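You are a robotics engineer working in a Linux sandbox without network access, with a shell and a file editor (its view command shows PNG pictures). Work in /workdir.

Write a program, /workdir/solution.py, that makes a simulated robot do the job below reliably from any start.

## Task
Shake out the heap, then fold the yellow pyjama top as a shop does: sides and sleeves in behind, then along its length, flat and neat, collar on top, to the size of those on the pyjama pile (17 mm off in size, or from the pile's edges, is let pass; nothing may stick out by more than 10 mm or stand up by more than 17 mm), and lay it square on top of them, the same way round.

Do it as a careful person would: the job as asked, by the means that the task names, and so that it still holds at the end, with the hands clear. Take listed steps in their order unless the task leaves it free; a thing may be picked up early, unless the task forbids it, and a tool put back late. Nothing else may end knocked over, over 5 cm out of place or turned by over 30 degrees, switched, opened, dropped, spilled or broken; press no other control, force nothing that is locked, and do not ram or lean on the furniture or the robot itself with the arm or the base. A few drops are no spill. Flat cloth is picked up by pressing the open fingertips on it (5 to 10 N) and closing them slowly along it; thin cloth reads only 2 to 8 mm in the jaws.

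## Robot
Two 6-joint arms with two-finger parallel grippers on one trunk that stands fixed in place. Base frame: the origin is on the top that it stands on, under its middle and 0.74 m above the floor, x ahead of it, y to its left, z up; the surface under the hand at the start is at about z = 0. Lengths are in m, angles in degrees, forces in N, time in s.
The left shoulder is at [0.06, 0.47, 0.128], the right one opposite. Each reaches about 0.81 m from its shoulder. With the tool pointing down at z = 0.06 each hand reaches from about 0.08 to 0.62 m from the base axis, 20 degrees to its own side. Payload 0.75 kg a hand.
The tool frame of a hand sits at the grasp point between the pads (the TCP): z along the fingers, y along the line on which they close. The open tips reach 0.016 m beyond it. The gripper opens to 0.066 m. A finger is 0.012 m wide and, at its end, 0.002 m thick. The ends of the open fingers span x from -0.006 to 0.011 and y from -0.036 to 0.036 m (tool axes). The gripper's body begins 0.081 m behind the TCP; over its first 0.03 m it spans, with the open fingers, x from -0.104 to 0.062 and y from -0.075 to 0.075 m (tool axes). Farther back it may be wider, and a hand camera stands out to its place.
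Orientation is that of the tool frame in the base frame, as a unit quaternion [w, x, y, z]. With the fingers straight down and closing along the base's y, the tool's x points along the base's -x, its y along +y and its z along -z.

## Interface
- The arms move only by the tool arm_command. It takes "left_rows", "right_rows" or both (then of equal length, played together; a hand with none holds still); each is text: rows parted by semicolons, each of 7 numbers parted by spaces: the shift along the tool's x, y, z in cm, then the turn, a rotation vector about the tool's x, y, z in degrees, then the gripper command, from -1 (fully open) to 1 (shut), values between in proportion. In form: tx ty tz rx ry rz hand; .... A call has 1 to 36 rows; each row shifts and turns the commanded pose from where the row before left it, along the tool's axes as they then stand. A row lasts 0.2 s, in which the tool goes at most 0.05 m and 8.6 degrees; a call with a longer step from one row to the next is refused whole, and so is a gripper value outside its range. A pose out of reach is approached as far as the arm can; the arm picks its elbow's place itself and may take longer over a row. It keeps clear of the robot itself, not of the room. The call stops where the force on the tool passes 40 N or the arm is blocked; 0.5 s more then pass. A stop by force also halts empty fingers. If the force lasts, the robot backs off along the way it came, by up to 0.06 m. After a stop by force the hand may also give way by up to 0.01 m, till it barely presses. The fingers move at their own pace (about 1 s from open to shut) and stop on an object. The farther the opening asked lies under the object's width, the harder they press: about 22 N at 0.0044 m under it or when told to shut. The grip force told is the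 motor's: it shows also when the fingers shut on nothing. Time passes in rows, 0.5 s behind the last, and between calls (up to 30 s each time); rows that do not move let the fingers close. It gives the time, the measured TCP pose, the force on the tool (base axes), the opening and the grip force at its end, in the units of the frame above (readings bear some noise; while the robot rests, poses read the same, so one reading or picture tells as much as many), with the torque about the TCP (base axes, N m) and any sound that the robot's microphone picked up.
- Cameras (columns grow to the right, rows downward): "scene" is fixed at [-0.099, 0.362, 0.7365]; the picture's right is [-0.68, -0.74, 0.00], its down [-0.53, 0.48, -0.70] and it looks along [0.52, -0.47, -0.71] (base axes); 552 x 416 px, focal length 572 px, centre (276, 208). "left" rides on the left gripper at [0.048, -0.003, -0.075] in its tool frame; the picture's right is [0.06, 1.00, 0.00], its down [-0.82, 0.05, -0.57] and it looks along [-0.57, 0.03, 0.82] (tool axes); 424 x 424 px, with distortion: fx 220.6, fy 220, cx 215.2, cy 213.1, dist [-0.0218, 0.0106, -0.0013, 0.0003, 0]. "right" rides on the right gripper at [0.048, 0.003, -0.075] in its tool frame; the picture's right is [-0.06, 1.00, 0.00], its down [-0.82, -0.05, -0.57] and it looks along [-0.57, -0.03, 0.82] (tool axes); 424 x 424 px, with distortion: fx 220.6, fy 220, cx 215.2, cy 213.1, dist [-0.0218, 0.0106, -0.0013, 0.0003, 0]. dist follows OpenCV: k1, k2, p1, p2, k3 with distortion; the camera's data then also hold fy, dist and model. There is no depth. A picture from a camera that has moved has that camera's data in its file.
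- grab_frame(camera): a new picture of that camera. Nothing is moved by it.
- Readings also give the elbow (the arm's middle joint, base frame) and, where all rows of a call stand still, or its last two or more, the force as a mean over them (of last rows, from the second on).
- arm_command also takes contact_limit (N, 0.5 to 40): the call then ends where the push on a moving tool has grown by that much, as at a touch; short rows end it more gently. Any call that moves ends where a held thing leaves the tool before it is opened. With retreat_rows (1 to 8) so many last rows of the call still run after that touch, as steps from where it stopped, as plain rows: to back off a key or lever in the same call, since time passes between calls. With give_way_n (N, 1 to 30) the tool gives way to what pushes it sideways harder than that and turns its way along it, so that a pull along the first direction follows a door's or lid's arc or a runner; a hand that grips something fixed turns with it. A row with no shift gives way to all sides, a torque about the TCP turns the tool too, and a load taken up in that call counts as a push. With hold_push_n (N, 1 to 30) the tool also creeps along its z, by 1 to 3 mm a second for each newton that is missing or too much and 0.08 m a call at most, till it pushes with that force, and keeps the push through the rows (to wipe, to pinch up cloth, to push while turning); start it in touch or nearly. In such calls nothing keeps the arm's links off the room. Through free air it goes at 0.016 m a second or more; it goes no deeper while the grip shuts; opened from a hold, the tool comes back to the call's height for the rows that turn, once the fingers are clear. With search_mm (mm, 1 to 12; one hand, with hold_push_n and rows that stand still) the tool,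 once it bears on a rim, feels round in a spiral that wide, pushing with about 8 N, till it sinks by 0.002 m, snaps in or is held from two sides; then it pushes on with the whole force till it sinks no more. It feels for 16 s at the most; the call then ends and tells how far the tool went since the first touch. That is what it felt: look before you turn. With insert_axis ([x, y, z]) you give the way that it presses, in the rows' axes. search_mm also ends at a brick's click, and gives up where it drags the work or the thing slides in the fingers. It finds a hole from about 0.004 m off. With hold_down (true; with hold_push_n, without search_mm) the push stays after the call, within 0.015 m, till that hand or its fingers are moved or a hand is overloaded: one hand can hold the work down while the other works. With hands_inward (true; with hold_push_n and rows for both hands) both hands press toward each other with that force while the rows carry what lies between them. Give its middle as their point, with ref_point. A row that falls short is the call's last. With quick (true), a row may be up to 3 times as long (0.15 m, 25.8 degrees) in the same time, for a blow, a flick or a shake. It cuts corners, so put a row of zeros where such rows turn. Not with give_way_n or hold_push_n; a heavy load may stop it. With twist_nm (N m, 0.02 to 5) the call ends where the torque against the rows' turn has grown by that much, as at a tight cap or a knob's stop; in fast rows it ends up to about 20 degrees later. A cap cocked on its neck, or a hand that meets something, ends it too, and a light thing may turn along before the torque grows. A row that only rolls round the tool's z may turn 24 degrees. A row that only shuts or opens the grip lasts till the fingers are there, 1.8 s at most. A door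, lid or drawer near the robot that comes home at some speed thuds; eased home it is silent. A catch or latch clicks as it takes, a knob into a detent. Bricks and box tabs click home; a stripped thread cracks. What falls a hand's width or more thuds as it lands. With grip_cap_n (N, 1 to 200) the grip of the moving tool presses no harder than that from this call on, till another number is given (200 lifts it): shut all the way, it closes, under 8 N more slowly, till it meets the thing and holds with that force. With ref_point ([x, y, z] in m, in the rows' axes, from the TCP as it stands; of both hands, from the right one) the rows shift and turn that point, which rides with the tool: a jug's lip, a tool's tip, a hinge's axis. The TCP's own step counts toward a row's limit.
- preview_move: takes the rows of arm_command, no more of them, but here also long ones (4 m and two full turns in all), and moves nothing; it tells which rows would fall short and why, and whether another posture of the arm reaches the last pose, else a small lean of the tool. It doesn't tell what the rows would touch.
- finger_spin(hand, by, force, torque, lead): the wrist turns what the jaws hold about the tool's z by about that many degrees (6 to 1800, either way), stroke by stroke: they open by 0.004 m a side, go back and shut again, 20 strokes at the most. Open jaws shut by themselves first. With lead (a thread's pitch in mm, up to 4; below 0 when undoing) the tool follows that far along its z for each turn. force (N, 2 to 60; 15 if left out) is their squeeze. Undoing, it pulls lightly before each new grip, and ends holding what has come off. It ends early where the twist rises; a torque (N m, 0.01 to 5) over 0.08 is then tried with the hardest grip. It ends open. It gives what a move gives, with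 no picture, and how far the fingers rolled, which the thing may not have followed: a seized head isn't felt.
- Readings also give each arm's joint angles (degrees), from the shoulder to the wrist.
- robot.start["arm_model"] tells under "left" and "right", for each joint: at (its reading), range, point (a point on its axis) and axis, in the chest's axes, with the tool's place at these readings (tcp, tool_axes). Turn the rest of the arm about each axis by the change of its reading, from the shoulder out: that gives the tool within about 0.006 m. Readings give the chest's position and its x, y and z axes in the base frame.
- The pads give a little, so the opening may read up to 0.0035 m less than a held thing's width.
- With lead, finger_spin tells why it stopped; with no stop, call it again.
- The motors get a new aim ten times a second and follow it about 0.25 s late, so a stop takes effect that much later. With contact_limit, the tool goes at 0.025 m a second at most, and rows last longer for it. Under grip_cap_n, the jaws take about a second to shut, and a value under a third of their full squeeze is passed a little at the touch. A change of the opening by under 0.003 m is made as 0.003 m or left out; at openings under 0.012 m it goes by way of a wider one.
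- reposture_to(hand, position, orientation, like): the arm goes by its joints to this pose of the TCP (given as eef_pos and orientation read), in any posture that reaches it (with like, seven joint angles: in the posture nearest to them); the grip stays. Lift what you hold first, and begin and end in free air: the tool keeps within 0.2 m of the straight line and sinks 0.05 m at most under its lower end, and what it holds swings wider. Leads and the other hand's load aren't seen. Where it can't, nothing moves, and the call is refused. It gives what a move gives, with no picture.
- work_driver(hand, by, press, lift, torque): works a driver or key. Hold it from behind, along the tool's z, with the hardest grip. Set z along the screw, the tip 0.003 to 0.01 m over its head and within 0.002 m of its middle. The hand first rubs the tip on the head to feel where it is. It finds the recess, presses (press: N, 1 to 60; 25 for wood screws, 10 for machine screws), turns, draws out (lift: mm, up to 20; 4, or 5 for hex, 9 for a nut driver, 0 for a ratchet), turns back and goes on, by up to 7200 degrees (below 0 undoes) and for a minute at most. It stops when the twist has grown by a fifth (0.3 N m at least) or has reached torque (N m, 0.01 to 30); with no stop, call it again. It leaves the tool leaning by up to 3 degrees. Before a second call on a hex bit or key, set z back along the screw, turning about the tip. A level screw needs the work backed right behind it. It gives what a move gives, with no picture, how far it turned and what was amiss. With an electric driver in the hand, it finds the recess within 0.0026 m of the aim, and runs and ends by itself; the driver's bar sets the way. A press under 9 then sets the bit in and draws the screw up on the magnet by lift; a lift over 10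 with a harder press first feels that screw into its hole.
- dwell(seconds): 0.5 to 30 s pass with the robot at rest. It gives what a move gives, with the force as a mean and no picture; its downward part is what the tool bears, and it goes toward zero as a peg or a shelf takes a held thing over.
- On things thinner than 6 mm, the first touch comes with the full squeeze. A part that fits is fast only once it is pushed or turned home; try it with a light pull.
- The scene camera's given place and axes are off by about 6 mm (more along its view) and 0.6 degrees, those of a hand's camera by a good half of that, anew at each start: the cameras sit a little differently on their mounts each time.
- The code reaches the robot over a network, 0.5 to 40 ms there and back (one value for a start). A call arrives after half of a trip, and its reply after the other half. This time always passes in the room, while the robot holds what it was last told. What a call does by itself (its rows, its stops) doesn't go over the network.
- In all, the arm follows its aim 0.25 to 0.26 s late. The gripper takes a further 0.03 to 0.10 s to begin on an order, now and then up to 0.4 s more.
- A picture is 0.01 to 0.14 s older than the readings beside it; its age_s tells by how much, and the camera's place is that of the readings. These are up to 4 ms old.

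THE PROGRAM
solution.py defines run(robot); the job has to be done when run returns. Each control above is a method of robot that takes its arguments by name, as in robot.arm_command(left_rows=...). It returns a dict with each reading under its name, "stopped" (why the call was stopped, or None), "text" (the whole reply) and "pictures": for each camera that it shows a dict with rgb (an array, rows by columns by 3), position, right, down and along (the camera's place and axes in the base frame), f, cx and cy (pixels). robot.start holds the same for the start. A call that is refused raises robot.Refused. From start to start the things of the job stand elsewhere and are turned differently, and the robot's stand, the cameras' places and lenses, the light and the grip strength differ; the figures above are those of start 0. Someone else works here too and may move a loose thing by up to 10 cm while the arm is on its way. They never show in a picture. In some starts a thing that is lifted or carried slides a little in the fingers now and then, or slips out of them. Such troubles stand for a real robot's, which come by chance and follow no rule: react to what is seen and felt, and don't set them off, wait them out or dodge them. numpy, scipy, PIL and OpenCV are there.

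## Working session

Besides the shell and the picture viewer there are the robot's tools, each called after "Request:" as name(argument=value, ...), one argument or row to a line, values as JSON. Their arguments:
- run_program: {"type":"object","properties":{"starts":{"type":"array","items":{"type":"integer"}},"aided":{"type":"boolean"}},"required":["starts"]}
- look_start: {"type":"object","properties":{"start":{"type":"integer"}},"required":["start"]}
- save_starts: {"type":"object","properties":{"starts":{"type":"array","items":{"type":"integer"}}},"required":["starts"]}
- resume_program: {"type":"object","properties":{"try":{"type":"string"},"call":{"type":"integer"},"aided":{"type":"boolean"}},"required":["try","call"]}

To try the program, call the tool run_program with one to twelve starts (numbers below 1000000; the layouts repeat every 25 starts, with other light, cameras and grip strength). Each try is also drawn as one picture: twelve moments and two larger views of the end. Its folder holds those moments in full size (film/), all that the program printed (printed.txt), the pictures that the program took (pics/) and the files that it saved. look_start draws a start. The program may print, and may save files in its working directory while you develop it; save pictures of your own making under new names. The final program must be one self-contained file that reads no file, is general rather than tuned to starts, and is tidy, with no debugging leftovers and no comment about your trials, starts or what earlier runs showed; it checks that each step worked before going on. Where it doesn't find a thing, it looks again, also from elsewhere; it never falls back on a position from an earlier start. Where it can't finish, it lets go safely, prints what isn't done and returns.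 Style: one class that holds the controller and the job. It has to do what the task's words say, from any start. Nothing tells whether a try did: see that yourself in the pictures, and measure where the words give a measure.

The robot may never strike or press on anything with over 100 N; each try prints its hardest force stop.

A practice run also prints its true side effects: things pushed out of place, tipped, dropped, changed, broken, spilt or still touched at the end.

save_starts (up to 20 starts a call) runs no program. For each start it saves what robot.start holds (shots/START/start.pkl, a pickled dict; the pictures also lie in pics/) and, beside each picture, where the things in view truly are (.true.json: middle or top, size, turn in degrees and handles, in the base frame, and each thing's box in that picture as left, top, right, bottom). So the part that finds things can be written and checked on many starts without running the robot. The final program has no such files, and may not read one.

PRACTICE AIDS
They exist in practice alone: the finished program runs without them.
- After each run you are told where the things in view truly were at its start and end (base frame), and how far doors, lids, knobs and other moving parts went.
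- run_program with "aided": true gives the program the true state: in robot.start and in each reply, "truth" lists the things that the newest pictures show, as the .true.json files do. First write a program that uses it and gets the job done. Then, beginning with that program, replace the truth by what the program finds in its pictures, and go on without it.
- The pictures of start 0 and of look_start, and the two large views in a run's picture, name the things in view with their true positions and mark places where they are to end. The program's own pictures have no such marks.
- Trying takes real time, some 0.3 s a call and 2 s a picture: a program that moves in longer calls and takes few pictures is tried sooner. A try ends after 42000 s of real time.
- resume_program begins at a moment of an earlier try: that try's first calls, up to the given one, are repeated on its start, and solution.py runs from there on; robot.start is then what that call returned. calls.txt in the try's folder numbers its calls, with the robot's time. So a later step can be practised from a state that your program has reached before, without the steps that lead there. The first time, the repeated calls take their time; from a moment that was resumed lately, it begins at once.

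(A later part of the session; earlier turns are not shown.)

```bash
cd /workdir/dev; cat x3.py; cat push.py; cat xp.py; cat v3.py; cat devrun.py; cat mk
```

```text
    # ---- experiment

    def pile(self, pictures):
        layers = plan(pictures, 0.04)[0]
        patch = largest_patch(layers[..., 1] > 0.5)
        centre = cells_to_table(cv2.findNonZero(patch)).mean(0)
        moon = cells_to_table(cv2.findNonZero(patch * (layers[..., 2] > 0.5).astype(np.uint8))).mean(0)
        end = square_end(patch, 0.18, 0.17, heading_of(centre - moon))
        end["length"], end["outline"] = length_of(end, patch, 0.09), outline(patch)
        return end

    def pair(self, centre, span, axes, opening=0.0, **more):
        return {**more, **{hand: (vec(*centre) + SIDE[hand] * span / 2 * along(90), axes[hand], opening) for hand in HANDS}}

    def shake(self, x, y, z, span, axes):
        self.move(*(self.pair((x + dx, y, z), span, axes, pace=0.15) for dx in (0.06, -0.06, 0.06, -0.06, 0.0)), quick=True)

    def raise_held(self, hands, height):
        return {"rows": 2, **{hand: (self.here(hand)[0] + height * UP, self.here(hand)[1], 0.0) for hand in hands}}

    def spread_heap(self, pictures):
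        patch = footprint(pictures)
        hull = cv2.convexHull(outline(patch).astype(np.float32)).reshape(-1, 2).astype(float)
        ends = sorted(max(itertools.combinations(hull, 2), key=lambda two: np.linalg.norm(two[0] - two[1])), key=lambda p: -p[1])
        inward = {hand: tip_of(patch, end) for hand, end in zip(HANDS, ends)}
        spots = {hand: vec(*end, 0) + self.v["heap_inset"] * inward[hand] for hand, end in zip(HANDS, ends)}
        ways = {hand: np.cross(UP, inward[hand]) for hand in HANDS}
        axes = pinch_axes({hand: (spots[hand], heading_of(ways[hand])) for hand in HANDS})
        self.stage = "heap"
        self.pinch({hand: (spots[hand], ways[hand], axes[hand]) for hand in HANDS}, (0.019, 0.038, 0, 0, 7))
        axes = {hand: turn(UP, wrapped(2 * (90 - heading_of(inward[hand]))) / 2) @ axes[hand] for hand in HANDS}
        y = 0.04
        self.move(self.raise_held(HANDS, 0.06), self.pair((0.33, y, 0.25), 0.30, axes), self.pair((0.38, y, 0.45), 0.43, axes))
        self.shake(0.38, y, 0.45, 0.43, axes)
        self.move(self.pair((0.58, y, 0.38), 0.43, axes), self.pair((0.55, y, 0.31), 0.43, axes), self.pair((0.21, y, 0.02), 0.43, axes))
        self.let_go({hand: 0.03 * SIDE[hand] * along(90) for hand in HANDS})

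    def sides_of(self, end):
        far = abs(end["heading"]) > 90
        return {"left": -1 if far else 1, "right": 1 if far else -1}

    def lay_by_hem(self, end, pile):
        sides, inward, half = self.sides_of(end), along(end["heading"]), end["width"] / 2 - 0.016
        edges = {hand: spot(end, 0.0, sides[hand] * half) for hand in HANDS}
        axes = pinch_axes({hand: (edges[hand], end["heading"]) for hand in HANDS})
        self.stage = "hem"
        self.pinch({hand: (edges[hand], inward, axes[hand]) for hand in HANDS})
        axes = {hand: turn(UP, 90 - heading_of(edges["left"] - edges["right"])) @ axes[hand] for hand in HANDS}
        away, span, hang = abs(end["heading"]) < 90, 2 * half + 0.012, 0.43
        beside = pile["outline"][np.abs(pile["outline"][:, 0] - (0.22 if away else 0.47)) < 0.14]
        y = max(0.025, beside[:, 1].max(initial=-1) + 0.29)
        x0, x1, way = (0.095, 0.535, 1) if away else (0.62, 0.18, -1)
        x = 0.3 if away else 0.45
        self.move(self.raise_held(HANDS, 0.05), self.pair((x, y, hang + 0.04), span, axes))
        self.shake(x, y, hang + 0.04, span, axes)
        self.move(self.pair((x0, y, hang + 0.02), span, axes, rows=7), self.pair((x0, y, hang + 0.02), span, axes, rows=3),
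                  self.pair((x0 + way * 0.03, y, hang - 0.03), span, axes, rows=2),
                  self.pair((x1 - way * 0.03, y, 0.035), span, axes, pace=0.04), self.pair((x1, y, 0.008), span, axes, rows=2))
        self.let_go({hand: 0.025 * way * along(0) for hand in HANDS})
        return 180.0 if away else 0.0

    def arc(self, start, goal, R, rise):
        return [(start + (goal - start) * (1 - math.cos(a)) / 2 + rise * math.sin(a) * UP, R, 0.0) for a in np.linspace(0, math.pi, 6)[1:]]

    def flip_point(self, end, length, aside, side, tag, nominal=None):
        hand, fold = "left" if spot(end, 0, side)[1] > end["middle"][1] else "right", 0.0975
        inward, edge = -side * along(end["heading"] + 90), spot(end, length, side * aside)
        R = pinch_axes({hand: (edge, heading_of(inward))})[hand]
        self.park(*HANDS)
        self.stage = tag
        depth = self.pinch({hand: (edge, inward, R)})[hand]
        length, aside = nominal or (length, aside)
        aside -= depth
        legs = self.arc(self.here(hand)[0], spot(end, length, side * (2 * fold - aside), 0.012), R, 0.6 * (aside - fold) + 0.012)
        self.move(*({hand: leg} for leg in legs), {hand: legs[-1]})
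        self.let_go({hand: 0.02 * inward}, 0.028)

    def cuff(self, end, patch, side):
        local = seen_from(end, outline(patch)) * (1, side)
        tip = local[local[:, 1] > local[:, 1].max() - 0.004].mean(0)
        length = tip[0] - (0.012 if self.v["cuff"] == "corner" else 0.035)
        self.note("cuff", tip)
        return length, local[np.abs(local[:, 0] - length) < 0.004, 1].max()

    def look(self, tag, centre, radius, height):
        return cloth_patch(self.keep(tag, self.survey(centre, radius)), height)

    def fold_sides(self, end, patch):
        first = {"c": 0.02, "m": 0.06}.get(self.v["order"][0])
        cuffs = {side: self.cuff(end, patch, side) for side in (1, -1)}
        if first:
            for side in (1, -1):
                self.flip_point(end, first, end["width"] / 2, side, "corner")
            patch = self.look("corners", spot(end, 0.21, 0), 0.22, 0.005)[0]
        for side in (1, -1):
            self.flip_point(end, *self.cuff(end, patch, side), side, "cuff", cuffs[side])

    def fold_length(self, end, patch):
        sides, mode, L = self.sides_of(end), self.v["length"], end["length"]
        inward, half = along(end["heading"]), min(end["width"], 0.2) / 2 - 0.022
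        crease = L - 0.229 + 0.002
        if mode == "one":
            sides, half = {"right" if end["middle"][1] < 0.03 else "left": 0}, 0
        if mode == "collar":
            inward = -inward
        local = seen_from(end, outline(patch))
        rims = {hand: local[np.abs(local[:, 1] - sides[hand] * half) < 0.004, 0] for hand in sides}
        rims = {hand: rim.max() if mode == "collar" else rim.min() for hand, rim in rims.items()}
        edges = {hand: spot(end, rims[hand], sides[hand] * half) for hand in sides}
        axes = pinch_axes({hand: (edges[hand], heading_of(inward)) for hand in sides})
        self.park(*HANDS)
        self.stage = "len_" + mode
        depths = self.pinch({hand: (edges[hand], inward, axes[hand]) for hand in sides})
        goals = {hand: 2 * crease - rims[hand] + (depths[hand] + 0.014 if mode == "collar" else -depths[hand] - 0.006) for hand in sides}
        arcs = {hand: self.arc(self.here(hand)[0], spot(end, goals[hand], sides[hand] * half, 0.02), axes[hand], 0.125) for hand in sides}
        self.move(*({"pace": 0.04, **{hand: arcs[hand][k] for hand in sides}} for k in (0, 1)))
        self.glance("len_up")
        self.move(*({"pace": 0.04, **{hand: arcs[hand][k] for hand in sides}} for k in (2, 3, 4, 4)))
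        self.let_go({hand: 0.02 * inward for hand in sides}, 0.03)

    def carry(self, pack, pile, flip):
        hand, L = "right", pack["length"]
        inset, top = self.v["c_style"][0], 0.042
        out, out2 = pack["heading"] + 180, pile["heading"] + 180
        n, n2, hang = along(out), along(out2), L - inset
        edge = spot(pack, 0, 0)
        centre = spot(pack, 0.01, 0)
        goal = spot(pile, pile["length"] / 2 - L / 2 + inset, 0)
        first = pinch_axes({hand: (centre, out)})[hand]
        self.park(*HANDS)
        twist = wrapped(out2 - out - 180 * flip)
        for R, twist in itertools.product((first, first @ turn(UP, 180)), (twist, twist - math.copysign(360, twist))):
            lifted = centre - 0.7 * hang * n + (hang + top + 0.05) * UP
            over = goal - (hang + 0.02) * n2 + (hang + top + 0.04) * UP
            level = turn(UP, twist) @ tool_axes(heading_of(R[:, 1]) - 90)
            legs = [{"rows": 2, hand: (centre - 0.03 * n + 0.05 * UP, R, 0.0)}, {hand: (lifted, R, 0.0)}]
            legs += [{"pace": 0.04, hand: (lifted + s * (over - lifted), turn(UP, s * twist) @ tool_axes(heading_of(R[:, 1]) - 90), 0.0)} for s in (1 / 3, 2 / 3, 1)]
            down = [{"pace": 0.03, hand: (goal - 0.025 * n2 + (top + 0.035) * UP, level, 0.0)}, {"rows": 2, hand: (goal + (top + 0.012) * UP, level, 0.0)}]
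            try:
                if not feasible(hand, centre - TIP * R[:, 2], R): continue
                self.route(legs + down, {hand: (centre - TIP * R[:, 2], R, 0.0)})
                break
            except RuntimeError as e:
                self.note("carry option", e)
        self.stage = "pack"
        self.pinch({hand: (edge, -n, R)}, self.v["c_style"])
        self.move(*legs[:2]); self.glance("pack_up")
        self.move(*legs[2:]); self.glance("pack_over")
        self.move(*down); self.glance("pack_down")
        self.let_go({hand: 0.01 * n2})

    def look_at_pile(self, centre):
        pictures = []
        for offset in ((-0.1, 0.0), (0.0, 0.09), (-0.02, -0.1), (0.05, 0.0)):
            pictures += self.view_from({"right": view_pose("right", vec(centre[0] + offset[0], centre[1] + offset[1], 0.32), vec(*centre[:2], 0.04))})
        return [self.placed(p) for p in pictures]

    def work(self):
        pictures = self.take_bearings()
        pile = self.pile(pictures)
        pile = self.pile(self.keep("pile", self.look_at_pile(spot(pile, 0.11, 0))))
        self.note("pile", {k: v for k, v in pile.items() if k != "outline"}, spot(pile, pile["length"] / 2, 0))
        self.spread_heap(pictures + self.keep("heap", self.survey((0.29, 0.05), 0.12)))
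        patch, white = self.look("lay1", (0.34, 0.04), 0.25, 0.002)
        end = square_end(patch, 0.325, 0.14); self.note("end", end, white.sum() * CELL ** 2)
        for k in (2, 3, 4):
            near = self.lay_by_hem(end, pile)
            patch, white = self.look(f"lay{k}", (0.36, 0.04), 0.25, 0.002)
            end = square_end(patch, 0.325, 0.22, near); end["length"] = length_of(end, patch, 0.085); self.note("end", end, white.sum() * CELL ** 2)
            if white.sum() * CELL ** 2 < 0.0008:
                break
        self.fold_sides(end, patch)
        patch, white = self.look("strip", spot(end, 0.21, 0), 0.22, 0.005)
        strip = square_end(patch, 0.19, 0.3, near); strip["length"] = length_of(strip, patch, 0.085); self.note("strip", strip)
        self.fold_length(strip, patch)
        flip = self.v["length"] != "collar"
        patch, white = self.look("pack", spot(end, 0.32 if flip else 0.1, 0), 0.13, 0.008)
        pack = square_end(patch, 0.19, 0.17, near if flip else near + 180); pack["length"] = length_of(pack, patch, 0.085); self.note("pack", pack)
        self.carry(pack, pile, flip)
        self.keep("final", self.look_at_pile(spot(pile, 0.11, 0)))
        self.park(*HANDS)


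    def push(self, pile, heading, distance):
        """Slides the pile square to one of its edges, with the two open fingertips against that edge."""
        way = along(heading)
        half = (0.229 if abs(way @ along(pile["heading"])) > 0.7 else 0.189) / 2
        edge = spot(pile, pile["length"] / 2, 0, 0.009) - (half + 0.008) * way
        start, goal = edge - 0.028 * way, edge + distance * way
        options = [tool_axes(yaw, lean, heading) for lean in (15, 20, 10, 25, 30, 5, 35, 0, 40) for yaw in (heading, heading + 180)]
        R = next((R for R in options if all(feasible("right", p - TIP * R[:, 2], R) for p in np.linspace(start, goal, 5))), None)
        if R is None:
            raise RuntimeError("the hand cannot get behind the pile")
        self.swing({"right": (*reaching("right", start + 0.13 * UP, R), FULL_OPENING)})
        self.move({"right": (start + 0.02 * UP, R, FULL_OPENING)}, {"rows": 2, "right": (start, R, FULL_OPENING)})
        self.move({"pace": 0.012, "right": (goal, R, FULL_OPENING)})
        self.glance("pushed")
        self.move({"right": (goal - 0.025 * way + 0.01 * UP, R, FULL_OPENING)}, {"right": (goal - 0.03 * way + 0.13 * UP, R, FULL_OPENING)})

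    def shifts_into_reach(self, pile, cloth):
        """How far to slide the pile, along and across itself, for both hands to reach it, short of the cloth."""
        options = []
        for ahead, aside in itertools.product(np.arange(-0.2, 0.21, 0.02), np.arange(0.0, 0.42, 0.01)):
            there = dict(pile, middle=spot(pile, ahead, aside))
            first, last = (spot(there, length, 0.075) for length in (0.24, 0.025))
            beside = seen_from(there, cloth) - (0.115, 0)
            room = np.hypot(*np.maximum(0, np.abs(beside) - (0.115, 0.095)).T).min()
            if room > 0.03 and last[0] > 0.17 and spot(there, 0.025, -0.075)[0] > 0.17 and there["middle"][1] < cloth[:, 1].min():
                reach = max(np.linalg.norm((p - SHOULDER["left"])[:2]) for p in (first, last))
                options.append((10 * max(0, reach - 0.70) + 0.2 * (abs(ahead) > 0.01) + abs(ahead) + 0.5 * aside, ahead, aside, reach))
        self.note("shift", min(options))
        return min(options)[1:3]

    def slide_pile(self, pile, shifts):
        for angle, distance in shifts:
            if abs(distance) > 0.012:
                self.push(pile, pile["heading"] + angle + 180 * (distance < 0), abs(distance))
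                pile = dict(pile, middle=pile["middle"] + distance * along(pile["heading"] + angle))
        return pile

    # ---- experiment

    def pile(self, pictures):
        layers = plan(pictures, 0.04)[0]
        patch = largest_patch(layers[..., 1] > 0.5)
        centre = cells_to_table(cv2.findNonZero(patch)).mean(0)
        moon = cells_to_table(cv2.findNonZero(patch * (layers[..., 2] > 0.5).astype(np.uint8))).mean(0)
        end = square_end(patch, 0.18, 0.17, heading_of(centre - moon))
        end["length"], end["outline"] = length_of(end, patch, 0.09), outline(patch)
        return end

    def pair(self, centre, span, axes, opening=0.0, **more):
        return {**more, **{hand: (vec(*centre) + SIDE[hand] * span / 2 * along(90), axes[hand], opening) for hand in HANDS}}

    def shake(self, x, y, z, span, axes):
        self.move(*(self.pair((x + dx, y, z), span, axes, pace=0.15) for dx in (0.06, -0.06, 0.06, -0.06, 0.0)), quick=True)

    def raise_held(self, hands, height):
        return {"rows": 2, **{hand: (self.here(hand)[0] + height * UP, self.here(hand)[1], 0.0) for hand in hands}}

    def spread_heap(self, pictures):
        patch = footprint(pictures)
        hull = cv2.convexHull(outline(patch).astype(np.float32)).reshape(-1, 2).astype(float)
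        ends = sorted(max(itertools.combinations(hull, 2), key=lambda two: np.linalg.norm(two[0] - two[1])), key=lambda p: -p[1])
        inward = {hand: tip_of(patch, end) for hand, end in zip(HANDS, ends)}
< truncated lines 246-249 >
..."
        self.pinch({hand: (spots[hand], ways[hand], axes[hand]) for hand in HANDS}, (0.019, 0.038, 0, 0, 7))
        axes = {hand: turn(UP, wrapped(2 * (90 - heading_of(inward[hand]))) / 2) @ axes[hand] for hand in HANDS}
        y = 0.04
        self.move(self.raise_held(HANDS, 0.06), self.pair((0.33, y, 0.25), 0.30, axes), self.pair((0.38, y, 0.45), 0.43, axes))
        self.shake(0.38, y, 0.45, 0.43, axes)
        self.move(self.pair((0.58, y, 0.38), 0.43, axes), self.pair((0.55, y, 0.31), 0.43, axes), self.pair((0.21, y, 0.02), 0.43, axes))
        self.let_go({hand: 0.03 * SIDE[hand] * along(90) for hand in HANDS})

    def sides_of(self, end):
        far = abs(end["heading"]) > 90
        return {"left": -1 if far else 1, "right": 1 if far else -1}

    def lay_by_hem(self, end, pile):
        sides, inward, half = self.sides_of(end), along(end["heading"]), end["width"] / 2 - 0.016
        edges = {hand: spot(end, 0.0, sides[hand] * half) for hand in HANDS}
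        axes = pinch_axes({hand: (edges[hand], end["heading"]) for hand in HANDS})
        self.stage = "hem"
        self.pinch({hand: (edges[hand], inward, axes[hand]) for hand in HANDS})
        axes = {hand: turn(UP, 90 - heading_of(edges["left"] - edges["right"])) @ axes[hand] for hand in HANDS}
        away, span, hang = abs(end["heading"]) < 90, 2 * half + 0.012, 0.43
        beside = pile["outline"][np.abs(pile["outline"][:, 0] - (0.22 if away else 0.47)) < 0.14]
        y = max(0.025, beside[:, 1].max(initial=-1) + 0.29)
        x0, x1, way = (0.095, 0.535, 1) if away else (0.62, 0.18, -1)
        x = 0.3 if away else 0.45
        self.move(self.raise_held(HANDS, 0.05), self.pair((x, y, hang + 0.04), span, axes))
        self.shake(x, y, hang + 0.04, span, axes)
        self.move(self.pair((x0, y, hang + 0.02), span, axes, rows=7), self.pair((x0, y, hang + 0.02), span, axes, rows=3),
                  self.pair((x0 + way * 0.03, y, hang - 0.03), span, axes, rows=2),
                  self.pair((x1 - way * 0.03, y, 0.035), span, axes, pace=0.04), self.pair((x1, y, 0.008), span, axes, rows=2))
        self.let_go({hand: 0.025 * way * along(0) for hand in HANDS})
        return 180.0 if away else 0.0

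    def arc(self, start, goal, R, rise):
        return [(start + (goal - start) * (1 - math.cos(a)) / 2 + rise * math.sin(a) * UP, R, 0.0) for a in np.linspace(0, math.pi, 6)[1:]]

    def flip_point(self, end, length, aside, side, tag, nominal=None):
        hand, fold = "left" if spot(end, 0, side)[1] > end["middle"][1] else "right", 0.0975
        inward, edge = -side * along(end["heading"] + 90), spot(end, length, side * aside)
        R = pinch_axes({hand: (edge, heading_of(inward))})[hand]
        self.park(*HANDS)
        self.stage = tag
        depth = self.pinch({hand: (edge, inward, R)})[hand]
        length, aside = nominal or (length, aside)
        aside -= depth
        legs = self.arc(self.here(hand)[0], spot(end, length, side * (2 * fold - aside), 0.012), R, 0.6 * (aside - fold) + 0.012)
        self.move(*({hand: leg} for leg in legs), {hand: legs[-1]})
        self.let_go({hand: 0.02 * inward}, 0.028)

    def cuff(self, end, patch, side):
        local = seen_from(end, outline(patch)) * (1, side)
        tip = local[local[:, 1] > local[:, 1].max() - 0.004].mean(0)
        length = tip[0] - (0.012 if self.v["cuff"] == "corner" else 0.035)
        self.note("cuff", tip)
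        return length, local[np.abs(local[:, 0] - length) < 0.004, 1].max()

    def look(self, tag, centre, radius, height):
        return cloth_patch(self.keep(tag, self.survey(centre, radius)), height)

    def fold_sides(self, end, patch):
        first = {"c": 0.02, "m": 0.06}.get(self.v["order"][0])
        cuffs = {side: self.cuff(end, patch, side) for side in (1, -1)}
        if first:
            for side in (1, -1):
                self.flip_point(end, first, end["width"] / 2, side, "corner")
            patch = self.look("corners", spot(end, 0.21, 0), 0.22, 0.005)[0]
        for side in (1, -1):
            self.flip_point(end, *self.cuff(end, patch, side), side, "cuff", cuffs[side])

    def fold_length(self, end, patch):
        sides, mode, L = self.sides_of(end), self.v["length"], end["length"]
        inward, half = along(end["heading"]), min(end["width"], 0.2) / 2 - 0.022
        crease = L - 0.229 + 0.002
        if mode == "one":
            sides, half = {"right" if end["middle"][1] < 0.03 else "left": 0}, 0
        if mode == "collar":
            inward = -inward
        local = seen_from(end, outline(patch))
        rims = {hand: local[np.abs(local[:, 1] - sides[hand] * half) < 0.004, 0] for hand in sides}
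        rims = {hand: rim.max() if mode == "collar" else rim.min() for hand, rim in rims.items()}
        edges = {hand: spot(end, rims[hand], sides[hand] * half) for hand in sides}
        axes = pinch_axes({hand: (edges[hand], heading_of(inward)) for hand in sides})
        self.park(*HANDS)
        self.stage = "len_" + mode
        depths = self.pinch({hand: (edges[hand], inward, axes[hand]) for hand in sides})
        goals = {hand: 2 * crease - rims[hand] + (depths[hand] + 0.014 if mode == "collar" else -depths[hand] - 0.006) for hand in sides}
        arcs = {hand: self.arc(self.here(hand)[0], spot(end, goals[hand], sides[hand] * half, 0.02), axes[hand], 0.125) for hand in sides}
        self.move(*({"pace": 0.04, **{hand: arcs[hand][k] for hand in sides}} for k in (0, 1)))
        self.glance("len_up")
        self.move(*({"pace": 0.04, **{hand: arcs[hand][k] for hand in sides}} for k in (2, 3, 4, 4)))
        self.let_go({hand: 0.02 * inward for hand in sides}, 0.03)

    def carry(self, pack, pile, flip):
        hand, L = "right", pack["length"]
        inset, top = self.v["c_style"][0], 0.042
        out, out2 = pack["heading"] + 180, pile["heading"] + 180
        n, n2, hang = along(out), along(out2), L - inset
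        edge = spot(pack, 0, 0)
        centre = spot(pack, 0.01, 0)
        goal = spot(pile, pile["length"] / 2 - L / 2 + inset, 0)
        first = pinch_axes({hand: (centre, out)})[hand]
        self.park(*HANDS)
        twist = wrapped(out2 - out - 180 * flip)
        for R, twist in itertools.product((first, first @ turn(UP, 180)), (twist, twist - math.copysign(360, twist))):
            lifted = centre - 0.7 * hang * n + (hang + top + 0.05) * UP
            over = goal - (hang + 0.02) * n2 + (hang + top + 0.04) * UP
            level = turn(UP, twist) @ tool_axes(heading_of(R[:, 1]) - 90)
            legs = [{"rows": 2, hand: (centre - 0.03 * n + 0.05 * UP, R, 0.0)}, {hand: (lifted, R, 0.0)}]
            legs += [{"pace": 0.04, hand: (lifted + s * (over - lifted), turn(UP, s * twist) @ tool_axes(heading_of(R[:, 1]) - 90), 0.0)} for s in (1 / 3, 2 / 3, 1)]
            down = [{"pace": 0.03, hand: (goal - 0.025 * n2 + (top + 0.035) * UP, level, 0.0)}, {"rows": 2, hand: (goal + (top + 0.012) * UP, level, 0.0)}]
            try:
                if not feasible(hand, centre - TIP * R[:, 2], R): continue
                self.route(legs + down, {hand: (centre - TIP * R[:, 2], R, 0.0)})
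                break
            except RuntimeError as e:
                self.note("carry option", e)
        self.stage = "pack"
        self.pinch({hand: (edge, -n, R)}, self.v["c_style"])
        self.move(*legs[:2]); self.glance("pack_up")
        self.move(*legs[2:]); self.glance("pack_over")
        self.move(*down); self.glance("pack_down")
        self.let_go({hand: 0.01 * n2})

    def push(self, pile, heading, distance):
        """Slides the pile square to one of its edges, with the two open fingertips against that edge."""
        way = along(heading)
        half = (0.229 if abs(way @ along(pile["heading"])) > 0.7 else 0.189) / 2
        edge = spot(pile, pile["length"] / 2, 0, 0.009) - (half + 0.008) * way
        start, goal = edge - 0.028 * way, edge + distance * way
        options = [tool_axes(yaw, lean, heading) for lean in (15, 20, 10, 25, 30, 5, 35, 0, 40) for yaw in (heading, heading + 180)]
        R = next((R for R in options if all(feasible("right", p - TIP * R[:, 2], R) for p in np.linspace(start, goal, 5))), None)
        if R is None:
            raise RuntimeError("the hand cannot get behind the pile")
        self.swing({"right": (*reaching("right", start + 0.13 * UP, R), FULL_OPENING)})
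        self.move({"right": (start + 0.02 * UP, R, FULL_OPENING)}, {"rows": 2, "right": (start, R, FULL_OPENING)})
        self.move({"pace": 0.012, "right": (goal, R, FULL_OPENING)})
        self.glance("pushed")
        self.move({"right": (goal - 0.025 * way + 0.01 * UP, R, FULL_OPENING)}, {"right": (goal - 0.03 * way + 0.13 * UP, R, FULL_OPENING)})

    def shifts_into_reach(self, pile, cloth):
        """How far to slide the pile, along and across itself, for both hands to reach it, short of the cloth."""
        options = []
        for ahead, aside in itertools.product(np.arange(-0.2, 0.21, 0.02), np.arange(0.0, 0.42, 0.01)):
            there = dict(pile, middle=spot(pile, ahead, aside))
            first, last = (spot(there, length, 0.075) for length in (0.24, 0.025))
            beside = seen_from(there, cloth) - (0.115, 0)
            room = np.hypot(*np.maximum(0, np.abs(beside) - (0.115, 0.095)).T).min()
            if room > 0.03 and last[0] > 0.17 and spot(there, 0.025, -0.075)[0] > 0.17 and there["middle"][1] < cloth[:, 1].min():
                reach = max(np.linalg.norm((p - SHOULDER["left"])[:2]) for p in (first, last))
                options.append((10 * max(0, reach - 0.70) + 0.2 * (abs(ahead) > 0.01) + abs(ahead) + 0.5 * aside, ahead, aside, reach))
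        self.note("shift", min(options))
        return min(options)[1:3]

    def slide_pile(self, pile, shifts):
        for angle, distance in shifts:
            if abs(distance) > 0.012:
                self.push(pile, pile["heading"] + angle + 180 * (distance < 0), abs(distance))
                pile = dict(pile, middle=pile["middle"] + distance * along(pile["heading"] + angle))
        return pile

    def look_at_pile(self, centre):
        pictures = []
        for offset in ((-0.1, 0.0), (0.0, 0.09), (-0.02, -0.1), (0.05, 0.0)):
            pictures += self.view_from({"right": view_pose("right", vec(centre[0] + offset[0], centre[1] + offset[1], 0.32), vec(*centre[:2], 0.04))})
        return [self.placed(p) for p in pictures]

    def work(self):
        pictures = self.take_bearings()
        pile = self.pile(pictures)
        pile = self.pile(self.keep("pile", self.look_at_pile(spot(pile, 0.11, 0))))
        self.note("pile", {k: v for k, v in pile.items() if k != "outline"}, spot(pile, pile["length"] / 2, 0))
        home = pile
        ahead, aside = self.shifts_into_reach(pile, np.array([(x, -0.07) for x in np.linspace(0.13, 0.4, 20)]))
        pile = self.slide_pile(pile, [(90, aside), (0, ahead)]); self.note("expected", spot(pile, 0.11, 0))
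        pile = self.pile(self.keep("pile", self.survey(spot(pile, 0.11, 0), 0.13)))
        self.note("pile", {k: v for k, v in pile.items() if k != "outline"}, spot(pile, pile["length"] / 2, 0))
        ahead, aside = seen_from(pile, home["middle"])
        pile = self.slide_pile(pile, [(0, ahead), (90, aside)])
        pile = self.pile(self.keep("pile", self.look_at_pile(spot(pile, 0.11, 0))))
        self.note("pile", {k: v for k, v in pile.items() if k != "outline"}, spot(pile, pile["length"] / 2, 0))



def variant(s):
    k = [0, 2, 1, 5, 3, 8, 4, 9, 6, 11, 7, 10].index(s)
    return dict(heap_inset=0.018, style=((0.026, 0.04, 1, 0, 7), (0.026, 0.04, 1, 4, 7), (0.026, 0.036, 0.3, 0, 7), (0.033, 0.032, 1, 0, 7))[(k + k // 4) % 4],
                order=("cs", "s", "ms")[k // 2 % 3], cuff=("corner", "middle")[(k + k // 6) % 2],
                length={2: "two", 11: "one"}.get(s) or ("two", "collar", "one")[(k + k // 6) % 3], c_style=((0.032, 0.05, 1, 0, 7), (0.045, 0.05, 1, 0, 10), (0.045, 0.06, 1, 5, 7))[k % 3])

import pickle, time, traceback
KEYS = {0.3538: 0, 0.2828: 1, 0.2896: 2, 0.3096: 3, 0.2728: 4, 0.3109: 5, 0.2957: 6, 0.3384: 7, 0.3044: 8, 0.2927: 9, 0.302: 10, 0.3157: 11}


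class Dev(Job):
    def __init__(self, robot):
        super().__init__(robot)
        self.log, self.t0, self.n, self.last_truth, self.calls = open("log.txt", "a"), time.time(), 0, None, 0
        self.piles = {}
        np.set_printoptions(precision=4, suppress=True, linewidth=250, legacy="1.25")

    def note(self, *things):
        print(f"[{self.reply['time_s']:.1f} {time.time() - self.t0:.0f} #{self.calls}]", *things, file=self.log, flush=True)

    def truth(self):
        return self.last_truth

    def see_truth(self, reply):
        for t in reply.get("truth") or []:
            if "yellow" in t["name"]: self.last_truth = t
            elif "folded" in t["name"]: self.piles[t["centre"][2] > 0.02] = (t["centre"], t["yaw"])

    def send(self, paths, **options):
        stopped = super().send(paths, **options)
        self.calls += 1
        self.see_truth(self.reply)
        self.note("  ", len(next(iter(paths.values()))), options or "", *(f"{h[0]} {self.tips(h).round(3)} e{(1000 * (self.reading(h)[0] - self.sent[h][0])).round()} F{self.reply[h + '_force']} g{self.gap(h)}" for h in paths), stopped or "")
        return stopped

    def settle(self, hand):
        e0 = (1000 * (self.reading(hand)[0] - self.sent[hand][0])).round()
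        try:
            super().settle(hand); self.calls += 1
            self.note("  settle", hand, e0, (1000 * (self.reading(hand)[0] - self.sent[hand][0])).round(), self.reply["stopped"])
        except self.robot.Refused as e:
            self.note("  settle refused", e)

    def take(self, camera):
        reply = self.robot.grab_frame(camera=camera); self.calls += 1
        self.see_truth(reply)
        robot, self.robot = self.robot, type("R", (), {"grab_frame": staticmethod(lambda camera: reply)})
        picture = super().take(camera)
        self.robot = robot
        return picture

    def keep(self, tag, pictures):
        self.n += 1
        pickle.dump(dict(pics=[{k: v for k, v in p.items() if k != "layers"} for p in pictures], truth=self.last_truth, piles=self.piles, errors=self.errors), open(f"k{self.n:03d}_{tag}.pkl", "wb"))
        self.note("KEEP", self.n, tag, {k: v for k, v in (self.last_truth or {}).items() if k not in ("name", "box")}, "PILES", self.piles)
        return pictures

    def glance(self, tag, hand=None):
        self.keep("g_" + tag, [self.take(c) for c in ("scene",) + HANDS])


def run(robot):
    job = Dev(robot)
    s = KEYS[min(KEYS, key=lambda k: abs(k - robot.start["left_eef_pos"][0]))]
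    job.v = variant(s); job.note(s, job.v)
    try:
        job.work()
    except Exception as e:
        job.note(traceback.format_exc()); print("failed", e)
    print(s, "real", round(time.time() - job.t0))
#!/bin/bash
cd /workdir/dev; cat core_head.py core_cam.py core_see.py core_arm.py "$@" > ../solution.py
```

```bash
cd /workdir/dev; cat fake2.py; cat fk; cat mv.py; cat gv.py; cat pn
```

```text
"""kinematic stand-in with a flat painted world"""
import pickle, sys, os, glob, json, numpy as np, cv2
from scipy.spatial.transform import Rotation as Rot
src = open('/workdir/solution.py').read(); ns = {}; exec(src, ns); globals().update({k: v for k, v in ns.items() if not k.startswith('__')})
def shirt(kind, hem, heading):
    e = {"middle": vec(*hem, 0), "heading": heading}
    h = {"flat": [(0, .162), (.25, .162), (.245, .22), (.33, .265), (.375, .155), (.43, .058), (.41, 0)],
         "flop": [(0, .162), (.2, .162), (.26, .24), (.28, .22), (.28, 0)], "strip": [(0, .095), (.41, .095), (.43, .058), (.41, 0)],
         "pack": [(.205, .095), (.41, .095), (.43, .058), (.41, 0)]}[kind]
    P = np.array([spot(e, *q) for q in h + [(a, -b) for a, b in h[::-1]]])
    return P, [spot(e, .015, .15), spot(e, .015, -.15), spot(e, .32, -.25), spot(e, .32, .25)]
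class Fake:
    class Refused(Exception): pass
    def __init__(s, n):
        s.start = pickle.load(open(f'/workdir/shots/{n}/start.pkl', 'rb')); s.cur = dict(s.start); s.t = 0; s.n = n
        s.P = {h: (np.array(s.start[h + '_eef_pos']), Rot.from_quat(np.roll(s.start[h + '_orientation'], -1))) for h in HANDS}
        s.mount = {}
        for h in HANDS:
            p, R = s.P[h]; pic = s.start['pictures'][h]; s.mount[h] = (R.inv().apply(pic['position'] - p), R.inv().as_matrix() @ camera_axes(pic))
        for f in glob.glob(f'/workdir/shots/{n}/pics/*.true.json'):
            for t in json.load(open(f))['things']:
                if 'folded' in t['name'] and t['centre'][2] > 0.025: s.pile = t
        s.B = n % 25 in (2, 5, 8, 9, 11, 12, 20, 21, 23); s.releases = 0; s.closed = False; s.low = 9; s.gap = 9
    def arm_command(s, quick=False, **kw):
        for h in HANDS:
            if h + '_rows' not in kw: continue
            p, R = s.P[h]; rows = [np.array(r.split(), float) for r in kw[h + '_rows'].split(';')]; k = 3 if quick else 1
            assert len(rows) <= 36
            for r in rows:
                assert np.linalg.norm(r[:3]) <= 5.0 * k and np.linalg.norm(r[3:6]) <= 8.6 * k and abs(r[6]) <= 1, r
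                p = p + R.apply(r[:3] / 100); R = R * Rot.from_rotvec(r[3:6], degrees=True)
                if s.t > 3 and not feasible(h, p, R.as_matrix(), -0.5): print('infeasible', s.t, h, p.round(3), inverse_kinematics(h, p, R.as_matrix()))
            if 'hold_push_n' in kw: p = p + 0.008 * R.apply(kw.get('insert_axis', [0, 0, 1]))
            s.P[h] = (p, R); s.cur[h + '_eef_pos'] = list(p); s.cur[h + '_orientation'] = list(np.roll(R.as_quat(), 1)); s.cur[h + '_finger_gap'] = max(0.004, 0.033 * (1 - r[6]))
            if 'hold_push_n' in kw: s.P[h] = (p + 0.005 * R.apply(kw.get('insert_axis', [0, 0, 1])), R)
            q = inverse_kinematics(h, p, R.as_matrix()) * JOINT_SIGN[h]; s.cur[h + '_joint angles'] = list(np.insert(q, 2, 0))
        closed = any(s.cur[h + '_finger_gap'] < 0.005 for h in HANDS); s.releases += s.closed and not closed; s.closed = closed
        s.t += 0.5 + 0.2 * len(rows); s.cur['time_s'] = s.t; s.cur['stopped'] = None
        return dict(s.cur)
    def reposture_to(s, hand, position, orientation, like=None):
        s.P[hand] = (np.array(position), Rot.from_quat(np.roll(orientation, -1))); s.t += 1
        return dict(s.cur)
    def world(s):
        k = s.releases; hem, hd = ((0.165, 0.04), 2) if s.B else ((0.555, 0.04), 178)
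        if k == 0: return np.array([(.2, .07, 0), (.224, .156, 0), (.33, .14, 0), (.39, .02, 0), (.344, -.056, 0), (.25, -.03, 0)]), [vec(0, 0, 0)] * 4, None
        if k == 1: return (*shirt('flop', (0.49, 0.03), 176), vec(0.25, 0.04, 0) if s.B else None)
        if k == 2 and not s.B: return (*shirt('flat', (0.165, 0.04), 2), None if s.B else vec(0.42, 0.04, 0))
        if s.B and k > 1: k += 1
        nf = 3 + (2 if s.v['order'] == 's' else 4)
        if k > nf and s.v['length'] == 'collar': return (*shirt('pack', (hem[0] + (0.41 if s.B else -0.41), hem[1]), hd + 180), None)
        return (*shirt('flat' if k < nf else 'strip' if k == nf else 'pack', hem, hd), None)
    def grab_frame(s, camera):
        pic = dict(s.start['pictures'][camera])
        if camera in HANDS:
            p, R = s.P[camera]; pic['position'] = p + R.apply(s.mount[camera][0]); pic['right'], pic['down'], pic['along'] = (R.as_matrix() @ s.mount[camera][1]).T
        pic['place'], pic['view'] = np.array(pic['position']), camera_axes(pic)
        im = np.zeros_like(pic['rgb']); im[:] = (165, 120, 78)
        def fill(P, c):
            P = np.vstack([np.linspace(a, b, 20) for a, b in zip(P, np.roll(P, -1, 0))]); cv2.fillPoly(im, [np.round(project(pic, P)[0] * 8).astype('i4')], c, cv2.LINE_AA, 3)
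        disc = lambda c: np.array([c + 0.03 * along(a) for a in range(0, 360, 20)])
        P, own, moon = s.world(); fill(P, (175, 138, 58))
        if moon is not None: fill(disc(moon), (220, 220, 215))
        e = {"middle": vec(*s.pile['centre'][:2], 0.04), "heading": s.pile['yaw'] + 90}
        fill(np.array([spot(e, *q) for q in ((-.11, .09), (.095, .09), (.11, .055), (.095, 0), (.11, -.055), (.095, -.09), (-.11, -.09))]), (60, 130, 120)); fill(disc(spot(e, -0.04, 0)), (220, 220, 215))
        pic['rgb'] = im; s.t += 0.05
        return dict(s.cur, pictures={camera: pic}, truth=[dict(name='yellow', own_corners=[list(p) for p in own])])
if __name__ == '__main__':
    ns['calibrate'] = lambda pics: ({c: np.zeros(12) for c in HANDS + ('scene',)}, {c: 9999 for c in HANDS + ('scene',)})
    for n in sys.argv[1:]:
        os.system(f'rm -rf /tmp/fk{n}; mkdir -p /tmp/fk{n}'); os.chdir(f'/tmp/fk{n}')
        r = Fake(int(n)); r.v = ns['variant'](int(n)); ns['run'](r); print('sim time', round(r.t), 'releases', r.releases)
#!/bin/bash
cd /workdir; python3 dev/fake2.py 0 1 2 3 4 5 > /tmp/a.txt 2>&1 & python3 dev/fake2.py 6 7 8 9 10 11 > /tmp/b.txt 2>&1; wait; cat /tmp/a.txt /tmp/b.txt | cut -c1-150 | uniq -w 25 | grep -v " real "
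"""mv.py run tags [starts] [cols] [up]: mosaics of surveys"""
exec(open('/workdir/dev/tl.py').read())
def load_keep(f):
    d=vw.load(f)
    for p in d['pics']: place(p,d['errors'])
    return d
def mos(f,box=(0.04,0.64,-0.28,0.36),up=1.4,h=0.004,mark=True):
    d=load_keep(f); im=mosaic([p for p in d['pics'] if p['camera']!='scene'],h,up,box,power=5); t=d['truth']
    im=vw.grid(im,*box,CELL/up,0.1)
    if t and mark:
        for p,c in zip(t['own_corners']+[t['neck']],[(255,0,0),(255,0,255),(0,0,255),(0,255,255),(0,255,0)]): cv2.circle(im,px(p,box,up),3,c,1)
    cv2.putText(im,f.split('/')[-2].split('start')[1]+' '+os.path.basename(f)[:-4]+(' z%.3f'%t['top_z'] if t else ''),(40,14),0,0.5,(255,255,255),1)
    return im
def files(run,tags,starts=None):
    ds=sorted(glob.glob(f'/workdir/runs/{run}_start*'),key=lambda d:int(d.split('start')[1]))
    return [f for d in ds if not starts or d.split('start')[1] in starts for f in sorted(glob.glob(d+'/k*.pkl')) if os.path.basename(f)[5:-4] in tags]
if __name__=='__main__':
    a=sys.argv; starts=a[3].split(',') if len(a)>3 and a[3]!='all' else None
    box=eval(a[6]) if len(a)>6 else (0.04,0.64,-0.28,0.36)
    vw.sheet([mos(f,box,up=float(a[5]) if len(a)>5 else 1.4) for f in files(a[1],a[2].split(','),starts)],int(a[4]) if len(a)>4 else 4,'/workdir/pics/v.png')
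"""gv.py run tags starts cams cols scale: raw pictures"""
exec(open('/workdir/dev/mv.py').read().split("if __name__")[0])
a=sys.argv; ims=[]
for f in files(a[1],a[2].split(','),None if a[3]=='all' else a[3].split(',')):
    for p in vw.load(f)['pics']:
        if p['camera'][0] in a[4]:
            im=p['rgb']; im=np.clip(im*min(1.8,200/np.percentile(im,97)),0,255).astype('u1')
            if p['down'][2]>0.3 or (p['camera']!='scene' and p['down'][2]>-0.3): im=im[::-1,::-1]
            im=cv2.resize(im,None,fx=float(a[6]),fy=float(a[6]),interpolation=cv2.INTER_AREA)
            cv2.putText(im,f.split('/')[-2].split('start')[1]+' '+os.path.basename(f)[1:-4]+' '+p['camera'][0],(3,14),0,0.45,(255,255,255),1); ims.append(im)
vw.sheet(ims,int(a[5]),'/workdir/pics/v.png')
#!/bin/bash
# pn RUN: pinch gaps per start
for d in $(ls -d /workdir/runs/$1_start* | sort -V); do echo -n "${d##*start}: "; grep PINCH $d/log.txt | sed -E 's/.*PINCH //; s/\(.*\)//' | awk '{ if ($1!=l) printf " %s", $1; l=$1; printf " %s%.1f", ($3>0?"+":""), $4*1000 }'; echo; done
```

View /workdir/start0/pics/000_scene.png

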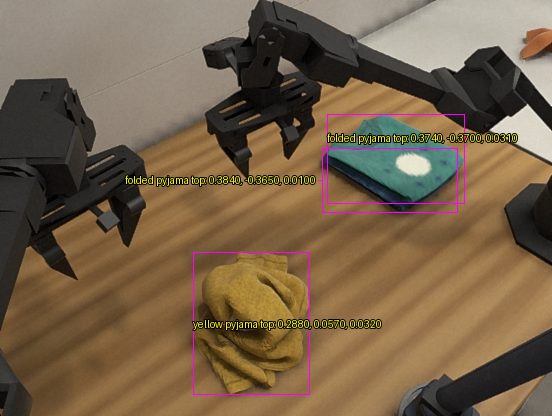

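```bash
cd /workdir; for s in 0 1 2 3 4 5 6 7 8 9 10 11; do head -1 runs/011_start$s/log.txt | cut -c12-220; done; dev/pn 011; python3 dev/mv.py 011 strip all 4 1.6 "(0.08,0.62,-0.14,0.24)"
```

```text
0 {'heap_inset': 0.018, 'style': (0.026, 0.04, 1, 0, 7), 'order': 'cs', 'cuff': 'corner', 'length': 'two', 'c_style': (0.032, 0.05, 1, 0, 7)}
1 {'heap_inset': 0.018, 'style': (0.026, 0.036, 0.3, 0, 7), 'order': 's', 'cuff': 'corner', 'length': 'one', 'c_style': (0.045, 0.06, 1, 5, 7)}
2 {'heap_inset': 0.018, 'style': (0.026, 0.04, 1, 4, 7), 'order': 'cs', 'cuff': 'middle', 'length': 'two', 'c_style': (0.045, 0.05, 1, 0, 10)}
3 {'heap_inset': 0.018, 'style': (0.026, 0.04, 1, 4, 7), 'order': 'ms', 'cuff': 'corner', 'length': 'collar', 'c_style': (0.045, 0.05, 1, 0, 10)}
4 {'heap_inset': 0.018, 'style': (0.033, 0.032, 1, 0, 7), 'order': 'cs', 'cuff': 'middle', 'length': 'collar', 'c_style': (0.032, 0.05, 1, 0, 7)}
5 {'heap_inset': 0.018, 'style': (0.033, 0.032, 1, 0, 7), 'order': 's', 'cuff': 'middle', 'length': 'two', 'c_style': (0.032, 0.05, 1, 0, 7)}
6 {'heap_inset': 0.018, 'style': (0.026, 0.036, 0.3, 0, 7), 'order': 's', 'cuff': 'middle', 'length': 'two', 'c_style': (0.045, 0.06, 1, 5, 7)}
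7 {'heap_inset': 0.018, 'style': (0.026, 0.04, 1, 0, 7), 'order': 'ms', 'cuff': 'middle', 'length': 'one', 'c_style': (0.045, 0.05, 1, 0, 10)}
8 {'heap_inset': 0.018, 'style': (0.026, 0.036, 0.3, 0, 7), 'order': 'ms', 'cuff': 'middle', 'length': 'one', 'c_style': (0.045, 0.06, 1, 5, 7)}
9 {'heap_inset': 0.018, 'style': (0.026, 0.04, 1, 0, 7), 'order': 'cs', 'cuff': 'corner', 'length': 'one', 'c_style': (0.045, 0.05, 1, 0, 10)}
10 {'heap_inset': 0.018, 'style': (0.026, 0.04, 1, 4, 7), 'order': 'ms', 'cuff': 'corner', 'length': 'two', 'c_style': (0.045, 0.06, 1, 5, 7)}
11 {'heap_inset': 0.018, 'style': (0.033, 0.032, 1, 0, 7), 'order': 's', 'cuff': 'corner', 'length': 'one', 'c_style': (0.032, 0.05, 1, 0, 7)}
0:  heap 3.3 4.4 hem 2.4 2.4 3.3 4.6 corner 3.3 3.7 cuff 2.9 4.0 len_two 2.6 4.0 pack 3.7
1:  heap 3.6 6.2 hem 2.1 3.1 2.9 2.9 cuff 5.2 4.7 len_one 5.5 pack 4.2
2:  heap 3.6 6.6 hem 2.4 4.8 corner 4.9 2.6 cuff 1.9 2.4 len_two 6.0 4.9 pack 8.2
3:  heap 4.3 4.6 hem 4.9 4.3 2.7 4.3 corner 2.7 2.7 cuff 2.2 3.2 len_collar 4.3 1.6 pack 8.1
4:  heap 3.0 4.6 hem 3.3 2.8 3.0 3.9 corner 4.2 3.4 cuff 4.6 3.8 len_collar 3.2 2.5 pack 7.6
5:  heap 6.1 6.5 hem 3.4 4.2 cuff 3.4 3.8 len_two 3.8 4.6 pack 8.4
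6:  heap 3.3 4.8 hem 2.2 2.2 2.9 3.3 cuff 1.8 2.2 len_two 5.3 2.9 pack 4.0
7:  heap 3.4 4.6 hem 5.3 5.9 2.7 4.2 corner 4.4 2.3 cuff 3.8 4.4 len_one 3.8 pack 8.4
8:  heap 3.5 3.1 hem 2.0 2.0 corner 2.3 0.0 +2.0 cuff 1.6 2.3 len_one 2.3 pack 6.2
9:  heap 6.1 6.5 hem 3.8 1.6 corner 2.0 2.2 cuff 1.6 7.4 len_one 1.6 pack 8.8
10:  heap 3.1 4.4 hem 2.3 3.1 3.1 3.6 corner 2.1 2.1 cuff 3.1 2.6 len_two 1.8 4.4 pack 4.2
11:  heap 5.7 3.2 hem 3.4 4.2 cuff 5.0 6.4 len_one 3.9 pack 3.2
```

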